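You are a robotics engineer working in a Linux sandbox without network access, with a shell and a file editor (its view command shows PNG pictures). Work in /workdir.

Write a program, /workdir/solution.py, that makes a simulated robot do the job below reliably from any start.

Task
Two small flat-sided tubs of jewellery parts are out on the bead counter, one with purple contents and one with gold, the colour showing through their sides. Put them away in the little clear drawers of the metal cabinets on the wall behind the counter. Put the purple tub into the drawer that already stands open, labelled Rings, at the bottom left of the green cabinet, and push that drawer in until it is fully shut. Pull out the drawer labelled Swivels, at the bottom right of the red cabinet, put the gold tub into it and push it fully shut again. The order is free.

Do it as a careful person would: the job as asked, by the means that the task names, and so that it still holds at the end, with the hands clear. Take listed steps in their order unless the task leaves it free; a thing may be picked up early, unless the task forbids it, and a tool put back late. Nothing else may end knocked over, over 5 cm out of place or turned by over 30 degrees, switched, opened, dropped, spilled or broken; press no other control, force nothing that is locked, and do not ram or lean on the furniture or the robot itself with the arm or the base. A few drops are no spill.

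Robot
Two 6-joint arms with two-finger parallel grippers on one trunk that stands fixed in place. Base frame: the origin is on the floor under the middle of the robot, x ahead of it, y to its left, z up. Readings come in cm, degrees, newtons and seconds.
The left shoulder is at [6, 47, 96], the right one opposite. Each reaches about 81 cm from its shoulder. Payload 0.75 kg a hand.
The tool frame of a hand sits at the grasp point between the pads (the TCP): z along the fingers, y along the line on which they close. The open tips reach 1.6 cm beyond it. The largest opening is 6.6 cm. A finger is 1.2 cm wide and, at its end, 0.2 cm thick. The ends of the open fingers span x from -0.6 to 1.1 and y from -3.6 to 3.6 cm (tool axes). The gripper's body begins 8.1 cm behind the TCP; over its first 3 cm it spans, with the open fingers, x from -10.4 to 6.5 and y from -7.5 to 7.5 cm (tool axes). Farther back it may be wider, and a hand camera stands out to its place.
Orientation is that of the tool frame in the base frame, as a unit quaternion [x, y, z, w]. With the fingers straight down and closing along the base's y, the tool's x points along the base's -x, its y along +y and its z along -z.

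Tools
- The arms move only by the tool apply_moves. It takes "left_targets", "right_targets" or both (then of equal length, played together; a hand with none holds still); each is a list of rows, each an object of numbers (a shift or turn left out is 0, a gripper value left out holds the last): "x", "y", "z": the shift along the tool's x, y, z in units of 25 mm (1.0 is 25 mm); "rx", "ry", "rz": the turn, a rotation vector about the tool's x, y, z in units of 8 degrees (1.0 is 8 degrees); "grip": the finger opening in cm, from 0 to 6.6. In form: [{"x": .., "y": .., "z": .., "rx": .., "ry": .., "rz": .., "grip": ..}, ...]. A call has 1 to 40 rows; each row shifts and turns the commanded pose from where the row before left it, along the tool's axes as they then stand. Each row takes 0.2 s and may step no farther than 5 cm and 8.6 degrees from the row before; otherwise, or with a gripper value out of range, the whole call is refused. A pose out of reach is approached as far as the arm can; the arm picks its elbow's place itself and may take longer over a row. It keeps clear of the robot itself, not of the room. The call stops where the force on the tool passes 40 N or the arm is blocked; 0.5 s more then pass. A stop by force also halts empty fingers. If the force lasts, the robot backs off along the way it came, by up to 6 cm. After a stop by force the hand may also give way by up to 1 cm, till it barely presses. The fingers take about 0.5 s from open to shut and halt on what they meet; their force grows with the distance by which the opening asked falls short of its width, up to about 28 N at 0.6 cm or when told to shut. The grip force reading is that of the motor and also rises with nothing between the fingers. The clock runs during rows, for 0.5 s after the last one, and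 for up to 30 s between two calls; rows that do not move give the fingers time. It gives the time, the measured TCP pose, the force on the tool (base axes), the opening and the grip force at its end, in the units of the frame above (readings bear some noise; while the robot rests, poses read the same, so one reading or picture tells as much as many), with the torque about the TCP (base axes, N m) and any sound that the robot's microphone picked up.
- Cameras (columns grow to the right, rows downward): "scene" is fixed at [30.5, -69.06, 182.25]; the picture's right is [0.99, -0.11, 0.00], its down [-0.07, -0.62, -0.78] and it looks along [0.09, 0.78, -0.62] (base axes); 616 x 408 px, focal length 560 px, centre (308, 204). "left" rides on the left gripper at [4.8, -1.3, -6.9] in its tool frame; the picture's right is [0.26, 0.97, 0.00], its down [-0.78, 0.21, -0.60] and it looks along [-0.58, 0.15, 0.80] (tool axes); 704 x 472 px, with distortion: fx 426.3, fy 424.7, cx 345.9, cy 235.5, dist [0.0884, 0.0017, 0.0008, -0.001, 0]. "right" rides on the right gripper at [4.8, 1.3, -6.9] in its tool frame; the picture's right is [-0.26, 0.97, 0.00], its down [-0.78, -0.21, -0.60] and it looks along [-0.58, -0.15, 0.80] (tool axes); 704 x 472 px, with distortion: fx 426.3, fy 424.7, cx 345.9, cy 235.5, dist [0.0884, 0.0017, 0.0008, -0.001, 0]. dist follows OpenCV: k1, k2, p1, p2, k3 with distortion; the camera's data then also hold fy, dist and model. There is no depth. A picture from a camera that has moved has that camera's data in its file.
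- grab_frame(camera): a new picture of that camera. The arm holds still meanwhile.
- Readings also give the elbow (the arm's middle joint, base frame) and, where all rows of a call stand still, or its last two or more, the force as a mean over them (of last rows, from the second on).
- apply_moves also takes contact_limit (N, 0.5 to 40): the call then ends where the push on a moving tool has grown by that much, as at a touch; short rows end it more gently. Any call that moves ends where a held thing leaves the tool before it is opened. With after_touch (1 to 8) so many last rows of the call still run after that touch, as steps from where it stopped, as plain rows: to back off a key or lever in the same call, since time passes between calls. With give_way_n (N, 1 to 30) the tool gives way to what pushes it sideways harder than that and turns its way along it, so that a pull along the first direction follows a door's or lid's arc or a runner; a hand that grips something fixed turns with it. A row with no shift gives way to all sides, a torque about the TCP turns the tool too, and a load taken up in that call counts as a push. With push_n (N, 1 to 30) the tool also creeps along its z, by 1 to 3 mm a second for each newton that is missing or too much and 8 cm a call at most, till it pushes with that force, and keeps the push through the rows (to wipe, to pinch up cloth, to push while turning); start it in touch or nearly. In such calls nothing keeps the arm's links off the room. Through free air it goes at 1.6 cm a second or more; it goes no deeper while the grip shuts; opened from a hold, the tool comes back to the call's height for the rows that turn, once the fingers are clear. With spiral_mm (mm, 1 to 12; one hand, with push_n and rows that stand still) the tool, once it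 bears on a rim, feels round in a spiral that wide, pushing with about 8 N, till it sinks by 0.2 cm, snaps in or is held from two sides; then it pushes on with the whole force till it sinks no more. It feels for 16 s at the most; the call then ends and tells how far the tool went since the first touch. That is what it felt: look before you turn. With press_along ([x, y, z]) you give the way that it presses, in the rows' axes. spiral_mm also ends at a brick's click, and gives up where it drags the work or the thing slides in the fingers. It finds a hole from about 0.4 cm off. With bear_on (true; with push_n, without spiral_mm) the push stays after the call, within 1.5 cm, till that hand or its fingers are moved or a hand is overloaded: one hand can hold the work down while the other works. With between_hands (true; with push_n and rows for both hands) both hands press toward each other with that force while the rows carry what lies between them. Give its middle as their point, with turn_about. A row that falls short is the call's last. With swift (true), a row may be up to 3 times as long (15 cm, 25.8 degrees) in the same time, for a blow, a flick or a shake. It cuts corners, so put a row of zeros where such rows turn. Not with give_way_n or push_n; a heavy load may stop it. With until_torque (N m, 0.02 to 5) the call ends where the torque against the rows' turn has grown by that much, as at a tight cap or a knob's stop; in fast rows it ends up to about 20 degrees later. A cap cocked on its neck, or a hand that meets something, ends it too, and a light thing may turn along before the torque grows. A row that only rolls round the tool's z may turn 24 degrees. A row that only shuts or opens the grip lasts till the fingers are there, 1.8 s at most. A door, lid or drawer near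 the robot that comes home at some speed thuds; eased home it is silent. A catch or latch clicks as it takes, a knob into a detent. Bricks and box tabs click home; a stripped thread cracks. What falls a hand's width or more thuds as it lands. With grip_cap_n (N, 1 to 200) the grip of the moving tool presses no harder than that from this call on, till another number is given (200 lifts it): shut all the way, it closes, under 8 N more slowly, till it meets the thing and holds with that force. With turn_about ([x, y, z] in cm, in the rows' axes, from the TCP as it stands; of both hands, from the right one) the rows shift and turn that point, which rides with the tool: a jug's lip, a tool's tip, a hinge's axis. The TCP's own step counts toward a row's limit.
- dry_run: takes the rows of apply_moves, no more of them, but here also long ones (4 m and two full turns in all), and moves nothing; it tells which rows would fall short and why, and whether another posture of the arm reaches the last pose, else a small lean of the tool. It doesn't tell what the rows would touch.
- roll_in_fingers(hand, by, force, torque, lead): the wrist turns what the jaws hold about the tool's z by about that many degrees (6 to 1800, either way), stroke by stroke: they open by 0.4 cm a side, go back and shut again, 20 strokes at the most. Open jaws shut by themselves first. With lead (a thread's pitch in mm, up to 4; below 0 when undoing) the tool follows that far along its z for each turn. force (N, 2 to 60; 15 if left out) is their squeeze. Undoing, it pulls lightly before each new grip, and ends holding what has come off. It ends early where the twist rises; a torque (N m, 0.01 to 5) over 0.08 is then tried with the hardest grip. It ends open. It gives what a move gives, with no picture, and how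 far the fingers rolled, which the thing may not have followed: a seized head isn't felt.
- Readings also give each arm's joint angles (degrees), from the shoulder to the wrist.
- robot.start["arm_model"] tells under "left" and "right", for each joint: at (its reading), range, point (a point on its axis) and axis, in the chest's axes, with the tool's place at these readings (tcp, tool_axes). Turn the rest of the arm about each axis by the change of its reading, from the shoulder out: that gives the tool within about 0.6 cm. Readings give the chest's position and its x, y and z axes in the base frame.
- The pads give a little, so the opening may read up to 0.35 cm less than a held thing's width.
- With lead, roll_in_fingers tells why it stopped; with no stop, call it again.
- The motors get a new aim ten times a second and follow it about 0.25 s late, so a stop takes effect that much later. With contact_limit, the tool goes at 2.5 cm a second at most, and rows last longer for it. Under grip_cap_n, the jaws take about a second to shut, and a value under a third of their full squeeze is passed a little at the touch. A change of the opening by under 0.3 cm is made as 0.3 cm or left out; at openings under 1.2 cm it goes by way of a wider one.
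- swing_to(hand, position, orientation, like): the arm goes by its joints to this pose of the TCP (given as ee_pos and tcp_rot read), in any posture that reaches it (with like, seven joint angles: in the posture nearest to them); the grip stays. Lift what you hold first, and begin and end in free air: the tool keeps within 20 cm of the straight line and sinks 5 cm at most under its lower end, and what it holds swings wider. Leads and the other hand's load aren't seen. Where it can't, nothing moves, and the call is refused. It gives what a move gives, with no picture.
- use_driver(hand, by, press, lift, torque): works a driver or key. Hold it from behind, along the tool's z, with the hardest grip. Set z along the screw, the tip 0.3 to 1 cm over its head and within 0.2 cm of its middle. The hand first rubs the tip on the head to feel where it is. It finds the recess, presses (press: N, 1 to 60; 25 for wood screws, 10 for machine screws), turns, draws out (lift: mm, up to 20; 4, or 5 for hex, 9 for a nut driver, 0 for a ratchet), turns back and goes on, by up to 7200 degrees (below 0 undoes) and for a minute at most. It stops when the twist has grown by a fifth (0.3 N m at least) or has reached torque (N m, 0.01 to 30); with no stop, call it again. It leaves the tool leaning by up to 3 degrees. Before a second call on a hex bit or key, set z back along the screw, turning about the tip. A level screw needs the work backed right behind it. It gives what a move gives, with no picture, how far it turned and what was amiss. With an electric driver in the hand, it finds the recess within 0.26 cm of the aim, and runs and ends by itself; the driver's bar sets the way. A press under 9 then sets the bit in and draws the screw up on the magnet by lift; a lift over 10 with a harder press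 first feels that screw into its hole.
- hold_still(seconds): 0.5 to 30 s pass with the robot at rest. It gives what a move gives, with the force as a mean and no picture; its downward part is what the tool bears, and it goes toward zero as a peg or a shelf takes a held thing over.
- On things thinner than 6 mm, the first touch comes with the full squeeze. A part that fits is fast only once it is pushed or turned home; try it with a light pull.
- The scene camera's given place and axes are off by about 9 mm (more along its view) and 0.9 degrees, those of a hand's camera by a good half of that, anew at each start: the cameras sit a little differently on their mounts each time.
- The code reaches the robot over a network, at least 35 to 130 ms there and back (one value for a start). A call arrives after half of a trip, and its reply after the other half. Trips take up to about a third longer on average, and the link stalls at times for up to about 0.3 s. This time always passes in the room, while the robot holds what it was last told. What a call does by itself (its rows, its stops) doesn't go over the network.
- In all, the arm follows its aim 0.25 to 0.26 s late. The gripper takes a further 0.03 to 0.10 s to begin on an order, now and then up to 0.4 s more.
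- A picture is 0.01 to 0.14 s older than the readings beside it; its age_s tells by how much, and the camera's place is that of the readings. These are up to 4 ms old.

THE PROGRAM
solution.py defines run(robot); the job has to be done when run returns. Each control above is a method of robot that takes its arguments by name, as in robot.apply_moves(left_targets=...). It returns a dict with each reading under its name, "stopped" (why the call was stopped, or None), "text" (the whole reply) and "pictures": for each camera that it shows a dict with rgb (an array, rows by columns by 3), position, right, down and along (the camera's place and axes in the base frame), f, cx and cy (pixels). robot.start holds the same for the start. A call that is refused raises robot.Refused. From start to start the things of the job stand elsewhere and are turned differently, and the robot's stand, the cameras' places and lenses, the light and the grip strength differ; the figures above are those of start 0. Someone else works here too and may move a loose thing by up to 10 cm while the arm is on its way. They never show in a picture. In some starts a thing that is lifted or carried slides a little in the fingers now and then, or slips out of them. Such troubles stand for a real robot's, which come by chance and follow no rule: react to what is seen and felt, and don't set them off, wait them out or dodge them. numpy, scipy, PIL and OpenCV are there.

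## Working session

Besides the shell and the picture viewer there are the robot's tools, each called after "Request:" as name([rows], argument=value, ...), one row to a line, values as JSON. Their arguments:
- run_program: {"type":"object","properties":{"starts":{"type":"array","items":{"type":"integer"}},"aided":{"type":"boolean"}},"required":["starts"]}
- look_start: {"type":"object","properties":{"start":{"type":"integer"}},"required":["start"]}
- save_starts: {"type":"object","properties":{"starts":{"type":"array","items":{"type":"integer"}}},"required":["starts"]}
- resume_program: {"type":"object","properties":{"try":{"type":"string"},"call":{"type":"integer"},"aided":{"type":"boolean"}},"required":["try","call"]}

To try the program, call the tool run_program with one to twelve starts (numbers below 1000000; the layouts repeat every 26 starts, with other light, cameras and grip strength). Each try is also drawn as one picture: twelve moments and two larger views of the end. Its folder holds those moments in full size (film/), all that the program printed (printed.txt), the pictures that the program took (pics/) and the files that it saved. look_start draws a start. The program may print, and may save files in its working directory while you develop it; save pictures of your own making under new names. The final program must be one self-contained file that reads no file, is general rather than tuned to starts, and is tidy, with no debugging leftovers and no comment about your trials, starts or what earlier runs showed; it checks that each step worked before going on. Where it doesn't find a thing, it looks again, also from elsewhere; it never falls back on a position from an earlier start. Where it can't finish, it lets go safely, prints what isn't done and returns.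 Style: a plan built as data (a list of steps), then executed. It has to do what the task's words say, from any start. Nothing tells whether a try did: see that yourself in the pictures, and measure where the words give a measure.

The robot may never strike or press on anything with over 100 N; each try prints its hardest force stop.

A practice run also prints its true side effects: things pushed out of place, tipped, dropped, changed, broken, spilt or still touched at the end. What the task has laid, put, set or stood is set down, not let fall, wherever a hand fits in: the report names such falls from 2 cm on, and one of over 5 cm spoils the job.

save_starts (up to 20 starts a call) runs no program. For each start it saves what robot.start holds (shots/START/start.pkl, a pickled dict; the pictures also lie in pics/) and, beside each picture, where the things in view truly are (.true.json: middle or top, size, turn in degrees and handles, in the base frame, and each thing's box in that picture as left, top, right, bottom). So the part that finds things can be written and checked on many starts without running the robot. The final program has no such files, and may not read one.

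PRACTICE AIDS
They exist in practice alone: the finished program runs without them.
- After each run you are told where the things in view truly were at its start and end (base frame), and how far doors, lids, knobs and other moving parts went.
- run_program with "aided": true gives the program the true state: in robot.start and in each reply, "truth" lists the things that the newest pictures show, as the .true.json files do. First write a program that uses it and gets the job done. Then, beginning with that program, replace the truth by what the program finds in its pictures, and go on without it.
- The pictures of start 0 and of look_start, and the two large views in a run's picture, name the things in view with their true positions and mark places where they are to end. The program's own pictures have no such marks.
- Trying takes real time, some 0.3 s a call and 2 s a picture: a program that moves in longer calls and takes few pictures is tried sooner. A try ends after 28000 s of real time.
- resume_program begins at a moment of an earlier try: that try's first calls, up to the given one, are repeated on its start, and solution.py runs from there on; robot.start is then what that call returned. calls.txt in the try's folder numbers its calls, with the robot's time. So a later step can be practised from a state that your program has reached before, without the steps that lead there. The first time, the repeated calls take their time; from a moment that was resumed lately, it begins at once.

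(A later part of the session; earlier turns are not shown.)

```bash
cd /workdir; ls; wc -l src/*; cat mk.sh; cat src/a_geo.py src/b_vis.py
```

```text
__pycache__
dev
mk.sh
pics
runs
shots
solution.py
src
start0
tab.py
  126 src/a_geo.py
  344 src/b_vis.py
  229 src/c_arm.py
  190 src/d_room.py
  386 src/e_job.py
   74 src/z_dev.py
 1349 total
#!/bin/bash
cd /workdir; if [ "$1" = final ]; then cat src/[a-w]_*.py > solution.py; else cat src/[a-w]_*.py src/z_dev.py $1 > solution.py; fi; python -m py_compile solution.py
"""Put the purple tub into the Rings drawer and the gold tub into the Swivels drawer.

Lengths are in cm, angles in degrees, and poses are 4 x 4 matrices. The room frame has the axes of
the base frame, shifted so that the Rings drawer lies at y = 0. The arm's readings are too rough
for drawers this small, so each hand is steered by its camera, which is first located against its
own fingers and then against the cabinets.

The fingers are too thick to go down into a drawer beside a tub. A tub is therefore held at one
end, lowered with its other end down until that end is on the drawer's floor, and then let go.
"""
import itertools
from collections import namedtuple

import cv2
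import numpy as np
from scipy.spatial.transform import Rotation

X, Y, Z = np.eye(3)

# The furniture, in the room frame.
COUNTER_Z, COUNTER_X = 86.0, 23.0
DRAWER_Y = {"Rings": 0.0, "Swivels": 14.0}
COLUMN_PITCH, ROW_PITCH, TRAVEL = 8.2, 6.6, 11.5
HANDLE_X, HANDLE_Z, HANDLE_HALF = 64.2, 100.2, (0.25, 1.47, 0.53)
FRONT_X, FRONT_Z, FRONT_HALF = 65.82, 101.55, (3.61, 3.05)
LABEL_Z, LABEL_HALF = 102.53, (3.11, 0.92)
FRAME_X, FRAME_Z, FRAME_SIDE = 65.97, 97.82, 4.29
FLOOR_Z, RIM_Z, INNER_HALF, OUTER_HALF = 98.8, 104.3, 3.3, 3.5

# A tub's frame lies in the middle of its lid, with x along its length and z up.
TUB_LENGTH, TUB_WIDTH, TUB_HEIGHT = 6.3, 4.7, 2.65

# The gripper, in the tool frame. A finger's sections are (z, least x, most x, inner y, outer y).
WIDE, TIP_Z = 6.6, 1.58
FINGER = np.array([(TIP_Z, -0.03, 0.94, 0.0, 0.23), (-3.3, -1.8, 1.95, 0.46, 2.3),
                   (-4.7, -2.6, 3.1, 0.6, 2.9), (-5.5, -2.7, 3.1, 0.7, 3.0)])


class Trouble(Exception):
    """A step did not work out."""


# ---------------------------------------------------------------- geometry

def unit(vector):
    return np.asarray(vector, float) / np.linalg.norm(vector)


def turn(axis, degrees):
    i, j = {"x": (1, 2), "y": (2, 0), "z": (0, 1)}[axis]
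    cos, sin = np.cos(np.radians(degrees)), np.sin(np.radians(degrees))
    matrix = np.eye(3)
    matrix[i, i], matrix[i, j], matrix[j, i], matrix[j, j] = cos, -sin, sin, cos
    return matrix


def pose(position, rotation=np.eye(3)):
    matrix = np.eye(4)
    matrix[:3, :3], matrix[:3, 3] = rotation, position
    return matrix


def pointing(heading, tilt, lean=0.0, at=(0, 0, 0)):
    """A tool pose whose fingers tilt from straight down toward the heading, camera on top."""
    rotation = turn("z", heading) @ turn("x", lean) @ turn("y", -tilt) @ turn("x", 180)
    return pose(at, rotation)


def shifted(frame, shift):
    return pose(frame[:3, 3] + shift, frame[:3, :3])


def nudged(frame, change):
    """The frame shifted and turned about its own origin; change may be a stack of 6-vectors."""
    change = np.asarray(change, float)
    out = np.broadcast_to(frame, change.shape[:-1] + (4, 4)).copy()
    out[..., :3, 3] += change[..., :3]
    spin = Rotation.from_rotvec(np.radians(change[..., 3:6])).as_matrix()
    out[..., :3, :3] = spin @ frame[:3, :3]
    return out


def offset(start, end):
    """The change that nudges start into end."""
    spin = Rotation.from_matrix(end[:3, :3] @ start[:3, :3].T).as_rotvec()
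    return np.r_[end[:3, 3] - start[:3, 3], np.degrees(spin)]


def distance(one, other):
    return np.linalg.norm(one[:3, 3] - other[:3, 3])


def heading_of(frame):
    return np.degrees(np.arctan2(frame[1, 0], frame[0, 0]))


def slant(frame):
    """How far a frame's z leans from the vertical."""
    return np.degrees(np.arccos(np.clip(frame[2, 2], -1, 1)))


def level(frame):
    return pose(frame[:3, 3], turn("z", heading_of(frame)))


def with_point_at(frame, point, place):
    """The frame shifted so that this point of it lies at that place."""
    return pose(place - frame[:3, :3] @ point, frame[:3, :3])


def placed(frame, points):
    return points @ frame[:3, :3].T + frame[:3, 3]


def spread(*sigmas):
    return np.diag(np.square(sigmas))


def finger_corners(opening, side, sections):
    return np.array([(x, side * (opening / 2 + y), z) for z, x0, x1, y0, y1 in sections
                     for x in (x0, x1) for y in (y0, y1)])


TUB_CORNERS = np.array(list(itertools.product(
    (-TUB_LENGTH / 2, TUB_LENGTH / 2), (-TUB_WIDTH / 2, TUB_WIDTH / 2), (-TUB_HEIGHT, 0.0))))


# ---------------------------------------------------------------- edge models

# An edge sample: a cue falls off across it toward "out". It shows when just one of its two
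# faces is turned to the eye. Samples that "slide" move with the drawer that is being measured.
BLUE, RED, REDNESS, GREENNESS = range(4)
EDGE = np.dtype([("point", float, 3), ("along", float, 3), ("out", float, 3),
                 ("faces", float, (2, 3)), ("cue", int), ("slides", float)])


def edge(middle, half, out, cue, step, faces=None):
    count = max(1, int(2 * np.linalg.norm(half) / step))
    samples = np.zeros(count, EDGE)
    samples["point"] = middle + np.outer((np.arange(count) + 0.5) / count * 1.7 - 0.85, half)
    samples["along"], samples["out"], samples["cue"] = unit(half), unit(out), cue
    samples["faces"] = (X, -X) if faces is None else faces
    return samples


def rectangle(middle, a, b, cue, step, sign=1):
    sides = ((a, b), (b, a), (-a, b), (-b, a))
    return np.concatenate([edge(middle + out, half, sign * out, cue, step) for out, half in sides])


def outline(middle, half, cue, step):
    parts = []
    for k, si, sj in itertools.product(range(3), (-1, 1), (-1, 1)):
        along, a, b = np.roll(np.diag(half), -k, axis=0) * np.array([[1], [si], [sj]])
        parts.append(edge(middle + a + b, along, unit(a) + unit(b), cue, step, (a, b)))
    return np.concatenate(parts)


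def drawer_face(y, rise, step):
    label = rectangle(np.array([FRONT_X, y, LABEL_Z + rise]),
                      LABEL_HALF[0] * Y, LABEL_HALF[1] * Z, RED, 0.5)
    handle = outline(np.array([HANDLE_X, y, HANDLE_Z + rise]), HANDLE_HALF, BLUE, step)
    return np.concatenate([label, handle])


def drawer_gap(y, rise, cue):
    return rectangle(np.array([FRONT_X, y, FRONT_Z + rise]),
                     FRONT_HALF[0] * Y, FRONT_HALF[1] * Z, cue, 0.7, sign=-1)


def fixed_edges():
    """The two cabinets, without the two drawers of the job."""
    parts = []
    for y, way, cue in ((DRAWER_Y["Rings"], -1, GREENNESS), (DRAWER_Y["Swivels"], 1, REDNESS)):
        half = 2.5 * COLUMN_PITCH + FRAME_SIDE
        foot = np.array([FRAME_X, y + 2.5 * way * COLUMN_PITCH, FRAME_Z])
        parts.append(edge(foot, half * Y, -Z, cue, 0.5))
        for side in (-Y, Y):
            parts.append(edge(foot + half * side + 20 * Z, 20 * Z, side, cue, 0.7, (-X, side)))
        for column, row in list(itertools.product(range(6), range(6)))[1:]:
            place = y + column * way * COLUMN_PITCH, row * ROW_PITCH
            parts += [drawer_face(*place, 0.4), drawer_gap(*place, cue)]
    return np.concatenate(parts)


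FIXED_EDGES = fixed_edges()
LID_EDGES = rectangle(np.zeros(3), TUB_LENGTH / 2 * X, TUB_WIDTH / 2 * Y, BLUE, 0.25)


def drawer_edges(name, out):
    y = DRAWER_Y[name]
    parts = [drawer_face(y, 0, 0.25)]
    if out < 1:
        parts.append(drawer_gap(y, 0, REDNESS if name == "Swivels" else GREENNESS))
    else:
        half = (out / 2 - 0.3, OUTER_HALF, (RIM_Z - FLOOR_Z) / 2 + 0.1)
        body = outline(np.array([FRONT_X + out / 2, y, RIM_Z - half[2]]), half, BLUE, 0.5)
        parts.append(body[body["along"][:, 0] != 0])
        parts.append(outline(np.array([FRONT_X + 0.08, y, FRONT_Z]), (0.08, *FRONT_HALF), BLUE, 0.5))
    samples = np.concatenate(parts)
    samples["point"] -= out * X
    return samples


def drawer_box(name, out, margin=0.0):
    middle = np.array([FRONT_X - out / 2, DRAWER_Y[name], FRONT_Z])
    half = np.array([out / 2, *FRONT_HALF]) + margin
    return middle - half, middle + half


def behind(eye, points, low, high):
    """Which points a box hides from the eye."""
    ray = points - eye + 1e-9
    near, far = np.sort([(low - eye) / ray, (high - eye) / ray], axis=0)
    enter, leave = near.max(axis=1), far.min(axis=1)
    return (enter < leave) & (enter < 1) & (leave > 0)


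def cabinet_edges(eye, outs, measured=None):
    parts = {name: drawer_edges(name, out) for name, out in outs.items()}
    if measured:
        parts[measured]["slides"] = 1
    parts["fixed"] = FIXED_EDGES
    for (name, out), other in itertools.product(outs.items(), parts):
        if out > 1 and other != name:
            parts[other] = parts[other][~behind(eye, parts[other]["point"], *drawer_box(name, out))]
    return np.concatenate(list(parts.values()))


def finger_edges(opening):
    """The silhouettes of both fingers near their tips, as their own camera sees them."""
    _, x0, x1, _, thickness = FINGER[0]
    parts = []
    for side in (-1, 1):
        mirror = np.array([1, side, 1])
        for start, run, out, step in (((x1, thickness), (0.58, 1.18, -2.8), (1, 1, 1), 0.22),
                                      ((x0, 0), (-1.48, 0.4, -4.2), (-1, -1, 0), 0.32),
                                      ((x0 + 0.1, 0), (x1 - x0 - 0.2, 0, 0), (0, -1, 1), 0.09)):
            half = np.array(run) / 2
            middle = np.array([start[0], start[1] + opening / 2, TIP_Z]) + half
            parts.append(edge(middle * mirror, half * mirror, -mirror * out, RED, step))
    return np.concatenate(parts)


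# ---------------------------------------------------------------- pictures

Fit = namedtuple("Fit", "change covariance count share")


def camera_pose(picture):
    axes = np.array([picture["right"], picture["down"], picture["along"]], float).T
    return pose(picture["position"], Rotation.from_matrix(axes).as_matrix())


class View:
    """One picture, and the fitting of edge models to it."""

    def __init__(self, picture):
        self.picture = picture
        self.rgb = cv2.GaussianBlur(np.asarray(picture["rgb"], np.float32), (0, 0), 0.8)
        self.size = np.array(self.rgb.shape[1::-1])
        self.free = np.ones(self.rgb.shape[:2], np.uint8)
        red, green, blue = cv2.split(self.rgb)
        tint = 2 * (red - 2 * green + blue) / (red + green + blue + 40)
        self.cues = [np.log(blue + 15), 1.5 * np.log(red + 15),
                     np.maximum(tint, 0), np.maximum(-tint, 0)]
        self.camera = camera_pose(picture)
        self.maps = {}

    def pixels(self, points, camera):
        """Where points appear; camera may be a stack of poses."""
        local = (points - camera[..., None, :3, 3]) @ camera[..., :3, :3]
        depth = np.maximum(local[..., 2], 1e-3)
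        x, y = np.clip(local[..., 0] / depth, -3, 3), np.clip(local[..., 1] / depth, -3, 3)
        lens, r2 = self.picture, x * x + y * y
        k1, k2, p1, p2, _ = lens.get("dist", np.zeros(5))
        gain = 1 + r2 * (k1 + r2 * k2)
        u = x * gain + 2 * p1 * x * y + p2 * (r2 + 2 * x * x)
        v = y * gain + 2 * p2 * x * y + p1 * (r2 + 2 * y * y)
        return np.stack([lens["cx"] + lens["f"] * u, lens["cy"] + lens.get("fy", lens["f"]) * v], -1)

    def hide(self, corners, camera):
        """Leave out the part of the picture that a convex body covers."""
        pairs = np.array(list(itertools.combinations(corners, 2)))
        points = np.linspace(pairs[:, 0], pairs[:, 1], 12).reshape(-1, 3)
        hull = cv2.convexHull(self.pixels(points, camera).astype(np.int32))
        cv2.fillPoly(self.free, [hull], 0)
        cv2.polylines(self.free, [hull], True, 0, 9)
        self.maps.clear()

    def sees(self, pixels):
        u, v = np.moveaxis(np.clip(pixels, 0, self.size - 1).astype(int), -1, 0)
        return ((pixels > 3) & (pixels < self.size - 4)).all(axis=-1) & (self.free[v, u] > 0)

    @staticmethod
    def sample(image, pixels):
        return cv2.remap(image, pixels.astype(np.float32), None, cv2.INTER_LINEAR,
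                         borderMode=cv2.BORDER_REPLICATE)

    def project(self, edges, camera_of, change):
        points = edges["point"]
        if change.shape[-1] > 6:
            points = points - (change[..., 6, None] * edges["slides"])[..., None] * X
        return self.pixels(points, camera_of(change))

    def normals(self, edges, camera):
        at = self.pixels(edges["point"], camera)
        along, out = (self.pixels(edges["point"] + 0.01 * edges[key], camera) - at
                      for key in ("along", "out"))
        normal = along[:, ::-1] * (-1, 1) / (np.linalg.norm(along, axis=1, keepdims=True) + 1e-12)
        return normal * np.where((normal * out).sum(axis=1, keepdims=True) < 0, -1, 1)

    def edge_map(self, kind, blur, contrast):
        """Half-size picture of how well each place passes for an edge of this cue and sector."""
        if (kind, blur, contrast) in self.maps:
            return self.maps[kind, blur, contrast]
        small, angle = cv2.pyrDown(self.cues[kind // 20]), kind % 20 * np.pi / 10
        du, dv = (cv2.Sobel(small, cv2.CV_32F, *order, scale=-0.125) for order in ((1, 0), (0, 1)))
        cos, sin = float(np.cos(angle)), float(np.sin(angle))
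        slope = np.maximum(du * cos + dv * sin - 1.5 * np.abs(dv * cos - du * sin), 0)
        free = self.free[::2, ::2]
        strength = cv2.dilate(free * slope / (slope + contrast), np.ones((3, 3)))
        near, far = (cv2.GaussianBlur(strength, (0, 0), sigma) for sigma in (blur, 2 * blur + 3))
        self.maps[kind, blur, contrast] = np.pad(((near - 0.7 * far) * free)[1:-1, 1:-1], 1)
        return self.maps[kind, blur, contrast]

    def search(self, edges, camera_of, prior, contrast, tries, keep=4):
        """The most promising changes, from random draws that narrow round the best ones."""
        random = np.random.default_rng(0)
        root = np.linalg.cholesky(prior).T
        draws = 1.3 * random.standard_normal((tries, len(prior)))
        draws[0] = 0
        edges = edges[self.sees(self.project(edges, camera_of, draws[:40] @ root)).any(axis=0)]
        edges = random.permutation(edges)[:350]
        normal = self.normals(edges, camera_of(np.zeros(len(prior))))
        sector = np.round(np.arctan2(normal[:, 1], normal[:, 0]) / np.pi * 10).astype(int) % 20
        kinds, kind = np.unique(20 * edges["cue"] + sector, return_inverse=True)
        if len(edges) < 10:
            return [draws[0]]

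        def scores(draws, maps):
            at = np.clip(self.project(edges, camera_of, draws @ root), 0, self.size - 1) // 2
            at = at.astype(int)
            return maps[kind, at[..., 1], at[..., 0]].sum(axis=1)

        for blur, steps in ((3.0, (0.4, 0.25, 0.15)), (1.2, (0.15, 0.1, 0.05))):
            maps = np.array([self.edge_map(k, blur, contrast) for k in kinds])
            draws = draws[np.argsort(-scores(draws, maps))[:24]]
            for step in steps:
                brood = draws[:, None] + step * random.standard_normal((len(draws), 40, len(prior)))
                brood[:, 0] = draws
                score = scores(brood.reshape(-1, len(prior)), maps).reshape(len(draws), -1)
                draws = brood[np.arange(len(draws)), score.argmax(axis=1)]
        return draws[np.argsort(-score.max(axis=1))[:keep]] @ root

    def match(self, edges, pixels, normal, reach, contrast):
        """The nearest fitting edge across each sample, and a weight for it."""
        steps = np.arange(-reach - 1, reach + 1.01, 0.5)
        line = pixels[:, None] + steps[:, None] * normal[:, None]
        profile = np.choose(edges["cue"][:, None], [self.sample(cue, line) for cue in self.cues])
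        fall, steps = profile[:, :-2] - profile[:, 2:], steps[2:-2]
        before, here, after = fall[:, :-2], fall[:, 1:-1], fall[:, 2:]
        peak = np.where((here >= before) & (here > after), np.maximum(here, 0), 0)
        best = (peak / (peak + contrast) * np.exp(-0.5 * (steps / reach) ** 2)).argmax(axis=1)
        before, here, after, peak = (a[np.arange(len(best)), best] for a in (before, here, after, peak))
        fine = np.clip(0.25 * (before - after) / (before - 2 * here + after - 1e-9), -0.5, 0.5)
        found = pixels + (steps[best] + fine)[:, None] * normal
        return found, np.clip(1.25 * peak / contrast - 0.25, 0, 1) * self.sees(found)

    def refine(self, edges, camera_of, prior, change, contrast, reaches=(8, 5, 3, 2)):
        """Robust least squares on the distances between the samples and the picture's edges."""
        stiffness = np.linalg.inv(prior)
        probes = np.vstack([np.zeros(len(change)), 1e-3 * np.eye(len(change))])
        for reach in reaches:
            pixels = self.project(edges, camera_of, change)
            shown = self.sees(pixels)
            if shown.sum() < 10:
                return Fit(change, prior, 0, 0.0)
            normal = self.normals(edges[shown], camera_of(change))
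            found, weight = self.match(edges[shown], pixels[shown], normal, reach, contrast)
            for _ in range(4):
                gaps = ((self.project(edges[shown], camera_of, change + probes) - found) * normal).sum(-1)
                gap, slope = gaps[0], 1e3 * (gaps[1:] - gaps[0])
                trust = weight / (1 + (2 * gap / reach) ** 2) ** 2 / reach ** 2
                hessian = (slope * trust) @ slope.T + stiffness
                change = change - np.linalg.solve(hessian, slope @ (trust * gap) + stiffness @ change)
        good = (np.abs(gap) < 1.3) & (weight > 0.2)
        return Fit(change, np.linalg.inv(hessian), int(good.sum()), good.mean())

    def fit(self, edges, camera_of, prior, contrast=0.06, tries=1500):
        """The change that lays a model on the picture; camera_of(change) is in the model's frame."""
        eye = camera_of(np.zeros(len(prior)))[:3, 3]
        facing = np.einsum("nij,nj->ni", edges["faces"], eye - edges["point"]) > 0
        edges = edges[facing[:, 0] != facing[:, 1]]
        starts = self.search(edges, camera_of, prior, contrast, tries)
        fits = [self.refine(edges, camera_of, prior, start, contrast) for start in starts]
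        return max(fits, key=lambda fit: fit.count * fit.share)

    def fit_lid(self, guess, prior, camera):
        """A tub's pose near a guess, with the quality of the fit."""
        fit = self.fit(LID_EDGES, lambda change: np.linalg.inv(nudged(guess, change)) @ camera,
                       prior, contrast=0.1, tries=800)
        return nudged(guess, fit.change), fit

    def is_pale(self, tub):
        """Whether the lid's area is nearly colourless, as a frosted lid is."""
        inside = np.concatenate([scale * LID_EDGES["point"] for scale in (0.3, 0.6, 0.85)])
        pixels = self.pixels(placed(tub, inside), self.camera)
        if self.sees(pixels).sum() < 30:
            return False
        colours = self.sample(self.rgb, pixels[None, self.sees(pixels)])[0]
        low, high = colours.min(axis=1), colours.max(axis=1)
        return ((high < 1.6 * low) & (low > 0.55 * np.median(low))).mean() > 0.85

    def colour(self, tub):
        """What shows through a tub's sides: "purple", "gold", or None if that cannot be told."""
        camera = np.linalg.inv(tub) @ self.camera
        top = self.pixels(LID_EDGES["point"], camera)
        foot = self.pixels(LID_EDGES["point"] - 0.15 * LID_EDGES["out"] - TUB_HEIGHT * Z, camera)
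        band = ((foot - top) * self.normals(LID_EDGES, camera)).sum(axis=1)
        pixels = 0.4 * top + 0.6 * foot
        pixels = pixels[(band > max(4, 0.6 * band.max())) & self.sees(pixels)]
        if len(pixels) < 8:
            return None
        red, green, blue = self.sample(self.rgb, pixels[None])[0].T
        violet = np.median((red - 3 * green + 2 * blue) / (red + green + blue + 15))
        return "purple" if violet > -0.02 else "gold" if violet < -0.09 else None

    def bare(self, places, tubs):
        """Which places on the counter show bare wood, or are covered by no more than a tub."""
        pixels = self.pixels(places, self.camera)
        red, green, blue = cv2.split(self.sample(self.rgb, pixels) + 5)
        wood = (green > 0.58 * red) & (green < 0.95 * red) & (blue > 0.22 * red) & (blue < green)
        covered = np.zeros(self.free.shape, np.uint8)
        for tub in tubs:
            corners = self.pixels(placed(tub, 1.15 * TUB_CORNERS), self.camera)
            cv2.fillPoly(covered, [cv2.convexHull(corners.astype(np.int32))], 1)
        return (wood & (red > 45) | (self.sample(covered, pixels) > 0)) & self.sees(pixels)

    def tubs(self):
        """The poses of the tubs that stand on the counter."""
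        cell, lid_z = 0.25, COUNTER_Z + TUB_HEIGHT
        xs, ys = np.meshgrid(np.arange(COUNTER_X - 5, FRAME_X + 2, cell), np.arange(-30, 44, cell))
        pixels = self.pixels(np.stack([xs, ys, np.full_like(xs, lid_z)], -1), self.camera)
        shown = self.sees(pixels).astype(np.float32)
        red, _, blue = cv2.split(self.sample(self.rgb, pixels))
        radius = cell * np.hypot(*np.mgrid[-20:21, -20:21])
        disc, ring = np.float32(radius < 2.2), np.float32((radius > 3.9) & (radius < 5))

        def mean(image, area):
            return cv2.filter2D(image * shown, -1, area) / (cv2.filter2D(shown, -1, area) + 1e-3)

        pale = np.log(blue + 15) - np.maximum(np.log((red + 15) / (blue + 15)), 0)
        stands_out = (mean(pale, disc) - mean(pale, ring)) * (mean(blue, disc) > 0.7 * mean(red, disc))
        stands_out *= (cv2.filter2D(shown, -1, disc) > 0.6 * disc.sum()) & (xs > COUNTER_X)
        found = []
        for _ in range(6):
            at = np.unravel_index(stands_out.argmax(), xs.shape)
            if stands_out[at] < 0.25:
                break
            stands_out[np.hypot(xs - xs[at], ys - ys[at]) < 4] = 0
            guesses = [pose((xs[at], ys[at], lid_z), turn("z", heading)) for heading in (0, 60, 120)]
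            prior = spread(0.5, 0.5, 0.6, 1, 1, 15)
            tub, fit = max((self.fit_lid(guess, prior, self.camera) for guess in guesses),
                           key=lambda result: result[1].count)
            new = all(distance(tub, other) > 4 for other in found)
            if new and fit.share > 0.75 and fit.count > 0.5 * len(LID_EDGES) and self.is_pale(tub):
                found.append(level(tub))
        return found
```

```bash
cd /workdir; cat src/c_arm.py
```

```text
# ---------------------------------------------------------------- arms

# Balls (x, y, z, radius) that cover the open hand, in the tool frame.
HAND_BALLS = np.array([(0.45, -3.3, 0.8, 0.9), (0.45, 3.3, 0.8, 0.9), (0.3, -4.1, -1.5, 1.5),
                       (0.3, 4.1, -1.5, 1.5), (0.1, -4.8, -4.5, 2.5), (0.1, 4.8, -4.5, 2.5),
                       (0, -5, -10, 3), (0, 5, -10, 3), (0, 0, -11, 4), (4.3, 0, -8.5, 2.5),
                       (-7.3, 0, -11.5, 3.5), (-3.5, 0, -12, 3.5), (0, 0, -16, 4.2), (0, 0, -20, 4.5)])


def rows_between(start, end):
    change = offset(start, end)
    count = int(max(np.linalg.norm(change[:3]) / 4.8, np.linalg.norm(change[3:]) / 8.4)) + 1
    rows = []
    for k in range(count):
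        axes = nudged(start, change * k / count)[:3, :3]
        values = np.r_[change[:3] @ axes / 2.5, change[3:] @ axes / 8] / count
        rows.append(dict(zip(("x", "y", "z", "rx", "ry", "rz"), values.tolist())))
    return rows


class Arm:
    """An arm with its hand and camera. Poses are true ones in the room frame unless said."""

    UPPER, FORE, HAND, CRANK = 30.585, 30.0, 19.98, 11.23

    def __init__(self, robot, side, room_shift):
        model = robot.start["arm_model"][side]
        self.robot, self.side, self.reply = robot, side, robot.start
        self.shoulder = np.add(model["point"][1], robot.start["chest position"])
        self.sign = np.sign(model["axis"][0][2])
        self.limits = np.delete(np.array(model["range"]), 2, axis=0)
        self.limits[2, 0], self.limits[4, 0] = 26, 12
        # How far the true joints lie from their readings, then the shift into the room frame.
        self.error = np.r_[np.zeros(6), room_shift]
        self.doubt = spread(1.5, 1, 1, 4, 2.5, 1.5, 0.7, 1, 0.4)
        self.looked_from = self.read()
        # Friction: how far each joint's aim has to lead it, going down (row 0) and up (row 1).
        self.lead = np.array([(-0.2, -1.4, -0.7, -0.4, -0.3, -0.3), (0.2, 0.4, 0.5, 0.4, 0.3, 0.3)])
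        self.aim, self.way = self.read(), np.full(6, -1)
        self.mount = np.linalg.inv(self.reading()) @ camera_pose(robot.start["pictures"][side])
        self.mount_known = False
        self.held = None

    def chain(self, joints):
        """The elbow's place and the tool's pose in the base frame."""
        swing = turn("z", self.sign * joints[0])
        elbow = self.shoulder + self.UPPER * (swing @ turn("y", joints[1] + self.CRANK))[:, 2]
        fore = swing @ turn("y", joints[1] + joints[2])
        tool = (fore @ turn("z", self.sign * joints[3]) @ turn("y", joints[4])
                @ turn("z", self.sign * joints[5]))
        return elbow, pose(elbow + self.FORE * fore[:, 2] + self.HAND * tool[:, 2], tool)

    def solve(self, tool):
        """Joint angles for a pose in the base frame; the arm is stretched if that is too far."""
        wrist = tool[:3, 3] - self.HAND * tool[:3, 2] - self.shoulder
        cosine = (wrist @ wrist - self.UPPER ** 2 - self.FORE ** 2) / (2 * self.UPPER * self.FORE)
        bend = np.arccos(np.clip(cosine, -1, 1))
        lift = (np.arctan2(np.hypot(*wrist[:2]), wrist[2])
                - np.arctan2(self.FORE * np.sin(bend), self.UPPER + self.FORE * np.cos(bend)))
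        swing, lift, bend = np.degrees([np.arctan2(wrist[1], wrist[0]), lift, bend])
        rest = (turn("z", swing) @ turn("y", lift + bend)).T @ tool[:3, :3]
        roll, pitch, spin = np.degrees([np.arctan2(rest[1, 2], rest[0, 2]),
                                        np.arccos(np.clip(rest[2, 2], -1, 1)),
                                        np.arctan2(rest[2, 1], -rest[2, 0])])
        return np.array([self.sign * swing, lift - self.CRANK, bend + self.CRANK,
                         self.sign * roll, pitch, self.sign * spin])

    def reading(self):
        rotation = Rotation.from_quat(self.reply[self.side + "_tcp_rot"]).as_matrix()
        return pose(self.reply[self.side + "_ee_pos"], rotation)

    def read(self):
        return self.solve(self.reading())

    def opening(self):
        return self.reply[self.side + "_opening"]

    def tool(self, joints=None, error=None):
        """Where the tool truly is when the joints read so, by default as they do now."""
        joints = self.read() if joints is None else joints
        error = self.error if error is None else error
        return shifted(self.chain(joints + error[:6])[1], error[6:])

    def joints_for(self, tool):
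        return self.solve(shifted(tool, -self.error[6:])) - self.error[:6]

    def slack(self, joints):
        """How many degrees the joint nearest to a limit has left."""
        return np.minimum(joints - self.limits[:, 0], self.limits[:, 1] - joints).min()

    def reaches(self, *tools, slack=3.0):
        joints = np.array([self.joints_for(tool) for tool in tools])
        return self.slack(joints) > slack and np.ptp(joints, axis=0).max() < 90

    def strain(self, tool):
        """From 0 with a well bent elbow to 1 with the arm at full stretch."""
        return np.clip(1 - (self.joints_for(tool)[2] - self.limits[2, 0]) / 25, 0, 1) ** 2

    def above(self, tool, height):
        """The pose this much higher, drawn toward the shoulder if it would be out of reach."""
        inward = unit((self.shoulder + self.error[6:] - tool[:3, 3]) * (1, 1, 0))
        for back in np.linspace(0, 0.8 * height, 9):
            higher = shifted(tool, height * Z + back * inward)
            if self.joints_for(higher)[2] > self.limits[2, 0] + 2:
                break
        return higher

    def balls(self, joints):
        """Centres and radii of balls that cover the forearm, the hand and what it holds."""
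        elbow = self.chain(joints + self.error[:6])[0] + self.error[6:]
        tool = self.tool(joints)
        balls = HAND_BALLS
        if self.held is not None:
            balls = np.vstack([balls, np.r_[placed(self.held, TUB_CORNERS).mean(axis=0), 4.0]])
        fore = np.linspace(tool[:3, 3] - self.HAND * tool[:3, 2], elbow, 6)[1:]
        return np.vstack([placed(tool, balls[:, :3]), fore]), np.r_[balls[:, 3], np.full(5, 4.0)]

    def send(self, rows, **options):
        """Play rows, and tell whether they ran to their end."""
        for first in range(0, len(rows), 40):
            targets = {self.side + "_targets": rows[first:first + 40]}
            self.reply = self.robot.apply_moves(**targets, **options)
            if self.reply["stopped"]:
                self.aim, self.way = self.read(), np.full(6, -1)
                return False
        return True

    def follow(self, path, touching=False, resumes=2):
        """Go through these joint readings, leading each joint by its friction.

        A joint that goes on as it last went keeps its present lead; one that turns back gets the
        lead that it last needed that way. A move that may end in a touch teaches nothing.
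        """
        rows, start = [], self.read()
        last, lead = start, self.aim - start
        for joints in path:
            moves = np.abs(joints - last) > 0.08
            way = np.where(moves, joints > last, self.way)
            lead = np.where(way == self.way, lead, self.lead[way, range(6)])
            aim = np.where(moves, joints + lead, self.aim)
            rows += rows_between(self.chain(self.aim)[1], self.chain(aim)[1])
            self.aim, self.way, last = aim, way, np.where(moves, joints, last)
        if not self.send(rows):
            return self.resume(path, touching, resumes)
        gone = (self.read() - start) * (2 * self.way - 1)
        if touching:
            self.way = np.full(6, -1)
        for k in np.flatnonzero((self.way >= 0) & (gone > 1.0)):
            self.lead[self.way[k], k] = np.clip(self.aim[k] - self.read()[k], -2.5, 2.5)

    def resume(self, path, touching, resumes):
        """Deal with a stop. A stretched arm's own friction can read as a force that stops it."""
        why = self.reply["stopped"]
        if self.held is not None and self.opening() < TUB_WIDTH - 0.6:
            raise Trouble("the tub slipped out of the fingers")
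        if "force" in why and touching:
            return
        if "force" not in why or not resumes or self.read()[2] > self.limits[2, 0] + 35:
            raise Trouble(f"the {self.side} arm {why}")
        nearest = np.linalg.norm(np.array(path) - self.read(), axis=1).argmin()
        self.follow(path[nearest:], touching, resumes - 1)

    def line(self, goal, step=2.0, touching=False):
        """Move the tool straight to the goal, by about step cm a row."""
        start = self.tool()
        change = offset(start, goal)
        count = int(max(np.linalg.norm(change[:3]), np.linalg.norm(change[3:]) / 3) / step) + 1
        path = [self.joints_for(nudged(start, change * (k + 1) / count)) for k in range(count)]
        if min(map(self.slack, path)) < -10:
            raise Trouble(f"the {self.side} arm does not reach there")
        self.follow(path, touching)

    def settle(self, goal, within=(0.15, 0.12, 0.3)):
        """Move to the goal in free air and take out what friction leaves over."""
        for _ in range(5):
            miss = offset(self.tool(), goal)
            if (np.abs(miss[:3]) < within).all() and np.abs(miss[3:]).max() < 1.2:
                return
            self.line(goal, step=1.2)

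    def grip(self, opening, **options):
        self.send([{"grip": float(opening)}], **options)

    def view(self):
        """A new picture of the hand's camera, without the fingers and what they hold."""
        view = View(self.robot.grab_frame(camera=self.side)["pictures"][self.side])
        if not self.mount_known:
            fit = view.fit(finger_edges(self.opening()), lambda change: nudged(self.mount, change),
                           spread(0.7, 0.5, 0.7, 0.4, 0.4, 0.4), contrast=0.15, tries=3000)
            if fit.share > 0.88:
                self.mount, self.mount_known = nudged(self.mount, fit.change), True
        for side, k in itertools.product((-1, 1), range(len(FINGER) - 1)):
            view.hide(finger_corners(self.opening(), side, FINGER[k:k + 2]), self.mount)
        view.camera = self.tool() @ self.mount
        return view

    def locate(self, view, outs, drawer=None, unsure=0.3):
        """Correct the arm's error by the cabinets in view, and measure how far a drawer is out.

        Gives the drawer's opening, or None if the picture does not fit.
        """
        if self.held is not None:
            view.hide(placed(self.held, TUB_CORNERS), self.mount)
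        joints, tool = self.read(), self.tool()
        wander = min(1.0, 0.15 + np.abs(joints - self.looked_from).max() / 50)
        doubt = self.doubt + wander ** 2 * spread(0.3, 0.3, 0.3, 1.5, 0.7, 0.7, 0.25, 0.25, 0.25)
        slope = np.array([offset(tool, self.tool(error=self.error + step)) for step in 0.01 * np.eye(9)]).T * 100
        prior = np.eye(7) * unsure ** 2
        prior[:6, :6] = slope @ doubt @ slope.T
        fit = view.fit(cabinet_edges(view.camera[:3, 3], outs, drawer),
                       lambda change: nudged(tool, change) @ self.mount, prior, tries=2500)
        self.fit = fit
        if not self.mount_known or fit.count < 50 or fit.share < 0.45:
            return None
        gain = doubt @ slope.T @ np.linalg.inv(prior[:6, :6])
        self.error = self.error + gain @ fit.change[:6]
        self.doubt = doubt - gain @ (prior - fit.covariance)[:6, :6] @ gain.T
        self.error[6:] += offset(self.tool(), nudged(tool, fit.change))[:3]
        self.looked_from = joints
        view.camera = self.tool() @ self.mount
        return outs.get(drawer, 0.0) + fit.change[6]

    def held_tub(self, view, guess):
        """The pose in the tool frame of a tub between the fingers, or None."""
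        tub, fit = view.fit_lid(guess, spread(0.5, 0.12, 0.5, 1.5, 8, 1.5), self.mount)
        self.fit = fit
        return tub if fit.count > 25 and fit.share > 0.7 else None
```

```bash
cd /workdir; cat src/d_room.py
```

```text
# ---------------------------------------------------------------- the room, and ways through it

class Room:
    """What is known of the drawers and the counter."""

    CELL = 0.5
    PLACES = np.stack(np.meshgrid(np.arange(10, 66, CELL), np.arange(-45, 55, CELL), COUNTER_Z,
                                  indexing="ij"), axis=-1)[:, :, 0]
    LOW_THINGS_Z = COUNTER_Z + 7
    # The counter, the cabinets, and room for tall things right and left of the work.
    BOXES = [((COUNTER_X - 10, -150, 0), (90, 150, COUNTER_Z)), ((63.9, -150, FRAME_Z), (90, 150, 170)),
             ((28, -150, 0), (66, -21, 111)), ((24, 45, 0), (66, 150, 100))]

    def __init__(self):
        self.outs = {"Rings": TRAVEL, "Swivels": 0.0}
        self.tubs = []
        self.bare = np.zeros(self.PLACES.shape[:2], bool)
        self.spare = np.zeros(self.bare.shape)

    def take_in(self, view, afresh=False):
        """Note the tubs and the bare wood that a picture shows, and give those tubs."""
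        seen = view.tubs()
        kept = [] if afresh else self.tubs
        self.tubs = seen + [old for old in kept if all(distance(old, new) > 4 for new in seen)]
        beyond_edge = self.PLACES[..., 0] < COUNTER_X + 1.5
        self.bare = view.bare(self.PLACES, seen) | beyond_edge | (self.bare & (not afresh))
        cluttered = cv2.morphologyEx(np.uint8(~self.bare), cv2.MORPH_OPEN, np.ones((3, 3)))
        self.spare = self.CELL * cv2.distanceTransform(1 - cluttered, cv2.DIST_L2, 5)
        return seen

    def forget(self, tub):
        self.tubs = [other for other in self.tubs if distance(other, tub) > 3]

    def clearance(self, centres, radii):
        """The least gap between these balls and the furniture."""
        boxes = list(self.BOXES)
        for name, out in self.outs.items():
            low, high = drawer_box(name, out)
            boxes += [(low, high), ((low[0] - 1.9, low[1] + 2, 99.5), (low[0], high[1] - 2, 101))]
        low, high = np.array(boxes, float).transpose(1, 0, 2)[:, :, None]
        return (np.linalg.norm(centres - np.clip(centres, low, high), axis=2) - radii).min()

    def clutter_gap(self, centres, radii):
        """The least gap between these balls and whatever low thing hides the wood."""
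        cells = ((centres[:, :2] - self.PLACES[0, 0, :2]) / self.CELL).round().astype(int)
        i, j = np.clip(cells, 0, np.array(self.spare.shape) - 1).T
        over = np.maximum(centres[:, 2] - self.LOW_THINGS_Z, 0)
        return (np.hypot(self.spare[i, j], over) - radii).min()

    def tub_gap(self, centres, radii, but):
        """The least gap between these balls and the tubs, leaving out the one at that pose."""
        gaps = [np.inf]
        for tub in self.tubs:
            if distance(tub, but) > 3:
                local = placed(np.linalg.inv(tub), centres)
                nearest = np.clip(local, TUB_CORNERS[0], TUB_CORNERS[-1])
                gaps.append((np.linalg.norm(local - nearest, axis=1) - radii).min())
        return min(gaps)


def joint_path(*stops):
    legs = [np.linspace(a, b, int(np.abs(b - a).max() / 5) + 2)[1:] for a, b in zip(stops, stops[1:])]
    return np.concatenate(legs)


def travel(arm, goal, room, other):
    """Take an arm to these joint readings by the shortest way found that keeps clear."""
    start = arm.read()
    other_centres, other_radii = other.balls(other.read())

    def clearance(joints):
        centres, radii = arm.balls(joints)
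        between = np.linalg.norm(centres[:, None] - other_centres, axis=2) - radii[:, None] - other_radii
        over_low_things = (centres[:, 2] - radii).min() - room.LOW_THINGS_Z + 1.5
        return min(room.clearance(centres, radii), between.min() - 2, over_low_things)

    def passable(joints):
        upright = arm.held is None or slant(arm.tool(joints) @ arm.held) < 65
        return upright and arm.slack(joints) > slack and clearance(joints) > margin

    margin = min(3.0, clearance(start), clearance(goal)) - 0.5
    slack = min(0, arm.slack(start), arm.slack(goal)) - 0.1
    detours = []
    for share, spin, back, up in itertools.product((0.2, 0.5, 0.8), (0, 0.5, 1), (0, 6, 12), (0, 5, 10, 16)):
        via = start + (goal - start) * np.r_[np.full(5, share), spin]
        detours.append((start, arm.joints_for(shifted(arm.tool(via), up * Z - back * X)), goal))
    detours.sort(key=lambda stops: np.linalg.norm(np.diff(stops, axis=0) * (2, 2, 2, 1, 1, 0.5), axis=1).sum())
    for stops in [(start, goal)] + detours:
        path = joint_path(*stops)
        if all(map(passable, path)):
            return arm.follow(path)
    raise Trouble(f"the {arm.side} arm finds no clear way")


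# ---------------------------------------------------------------- choosing poses

GRIP_POINT = np.array([0.45, 0, TIP_Z])
GRIP_ON_TUB = np.array([TUB_LENGTH / 2 - 1.0, 0, -1.0])
RELEASE = TUB_WIDTH + 0.5
FINGER_LINES = np.concatenate([
    np.linspace(*finger_corners(RELEASE, side, FINGER[:2]).reshape(2, 4, 3), 25).reshape(-1, 3)
    for side in (-1, 1)])
Grasp = namedtuple("Grasp", "cost arm tool tilt")


def hold(tilt):
    """The pose in the tool frame of a tub that is taken at its end with this tilt."""
    return np.linalg.inv(with_point_at(pointing(0, tilt), GRIP_POINT, GRIP_ON_TUB))


def slants(arm, y, tilts):
    """Orientations for work at a drawer, which turn and lean to gain reach, and how skew each is."""
    way = np.sign(y - arm.shoulder[1] - arm.error[7])
    return [(pointing(way * heading, tilt, way * lean), heading + lean)
            for tilt, heading, lean in itertools.product(tilts, range(0, 19, 3), (0, 4, 8, 12))]


def lowest_in_drawer(turned, held, drawer, out):
    """The tool pose that holds a tub as low in the drawer as it goes, and the cost of that.

    The cost is how far the tub's middle still sinks, more if its low end is off the floor.
    """
    corners = placed(turned @ held, TUB_CORNERS)
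    fingers = placed(turned, FINGER_LINES)
    inside = FRONT_X - out + 0.2
    sunk = np.vstack([corners, fingers[fingers[:, 2] < fingers[:, 2].min() + 0.3]])
    shift = np.array([inside + 0.8 - corners[:, 0].min(),
                      -(sunk[:, 1].min() + sunk[:, 1].max()) / 2, FLOOR_Z - corners[:, 2].min()])
    fingers += shift
    over_wall = fingers[np.abs(fingers[:, 1]) > INNER_HALF + 0.15, 2].min() - RIM_Z + 0.4
    over_front = fingers[fingers[:, 0] < inside, 2].min(initial=np.inf) - FRONT_Z - FRONT_HALF[1]
    gap = max(0.0, -over_wall, -over_front)
    tub_slant = slant(turned @ held)
    if np.ptp(corners[:, 1]) > 2 * INNER_HALF - 0.8 or tub_slant > 52:
        return None, np.inf
    sink = gap + np.ptp(corners[:, 2]) / 2 - TUB_HEIGHT / 2
    tight = 0.3 * (np.ptp(corners[:, 1]) - TUB_WIDTH)
    steep = 0.03 * max(0, tub_slant - 44)
    return shifted(turned, shift + gap * Z + DRAWER_Y[drawer] * Y), sink + gap + tight + steep


def over_drawer(arm, tool, height):
    """A placing pose raised by this much, and tilted further if it would be out of reach."""
    for extra in np.linspace(0, 3 * height, 10):
        higher = nudged(tool, (-0.06 * extra, 0, height, 0, -extra, 0))
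        if arm.strain(higher) < max(0.2, arm.strain(tool) + 0.05):
            break
    return higher


def best_placing(arm, held, drawer, out):
    """The best tool pose for letting go of this tub in the drawer, and its cost."""
    options = [lowest_in_drawer(turned, held, drawer, out)
               for turned, _ in slants(arm, DRAWER_Y[drawer], range(47, 78, 3))]
    options = [(tool, cost + 1.5 * arm.strain(tool)) for tool, cost in options if cost < 7 and arm.reaches(tool)]
    return min(options, key=lambda option: option[1], default=(None, np.inf))


def runway(arm, drawer, point, z, xs, skew_cost):
    """Gives pose(x), with this point of the tool at (x, z) before a drawer, in reach at all xs."""
    options = []
    for turned, skew in slants(arm, DRAWER_Y[drawer], range(50, 69, 3)):
        ends = [with_point_at(turned, point, (x, DRAWER_Y[drawer], z)) for x in xs]
        if arm.reaches(*ends):
            cost = max(map(arm.strain, ends)) + skew_cost * skew + 0.004 * abs(slant(turned) - 121)
            options.append((cost, turned))
    if not options:
        raise Trouble(f"the {drawer} drawer is out of reach")
    turned = min(options, key=lambda option: option[0])[1]
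    return lambda x: with_point_at(turned, point, (x, DRAWER_Y[drawer], z))


def grasps(arm, tub, room, tilts):
    """The ways in which an arm can take a tub; the cost is for being near other things."""
    found = []
    for end, tilt in itertools.product((0, 180), tilts):
        tool = tub @ pose(np.zeros(3), turn("z", end)) @ np.linalg.inv(hold(tilt))
        if not arm.reaches(tool, shifted(tool, 4 * Z), arm.above(tool, 12)):
            continue
        joints = arm.joints_for(tool)
        centres, radii = arm.balls(joints)
        if room.clearance(centres[2:], radii[2:]) < 0.8:
            continue
        cost = (0.4 * max(0, 1.0 - room.clutter_gap(centres, radii))
                + 2.0 * max(0, 0.2 - room.tub_gap(centres, radii, but=tub))
                + 0.02 * max(0, 12 - arm.slack(joints)) + 0.4 * arm.strain(tool) + 0.001 * np.abs(joints - arm.read()).max())
        found.append(Grasp(cost, arm, tool, tilt))
    return found
```

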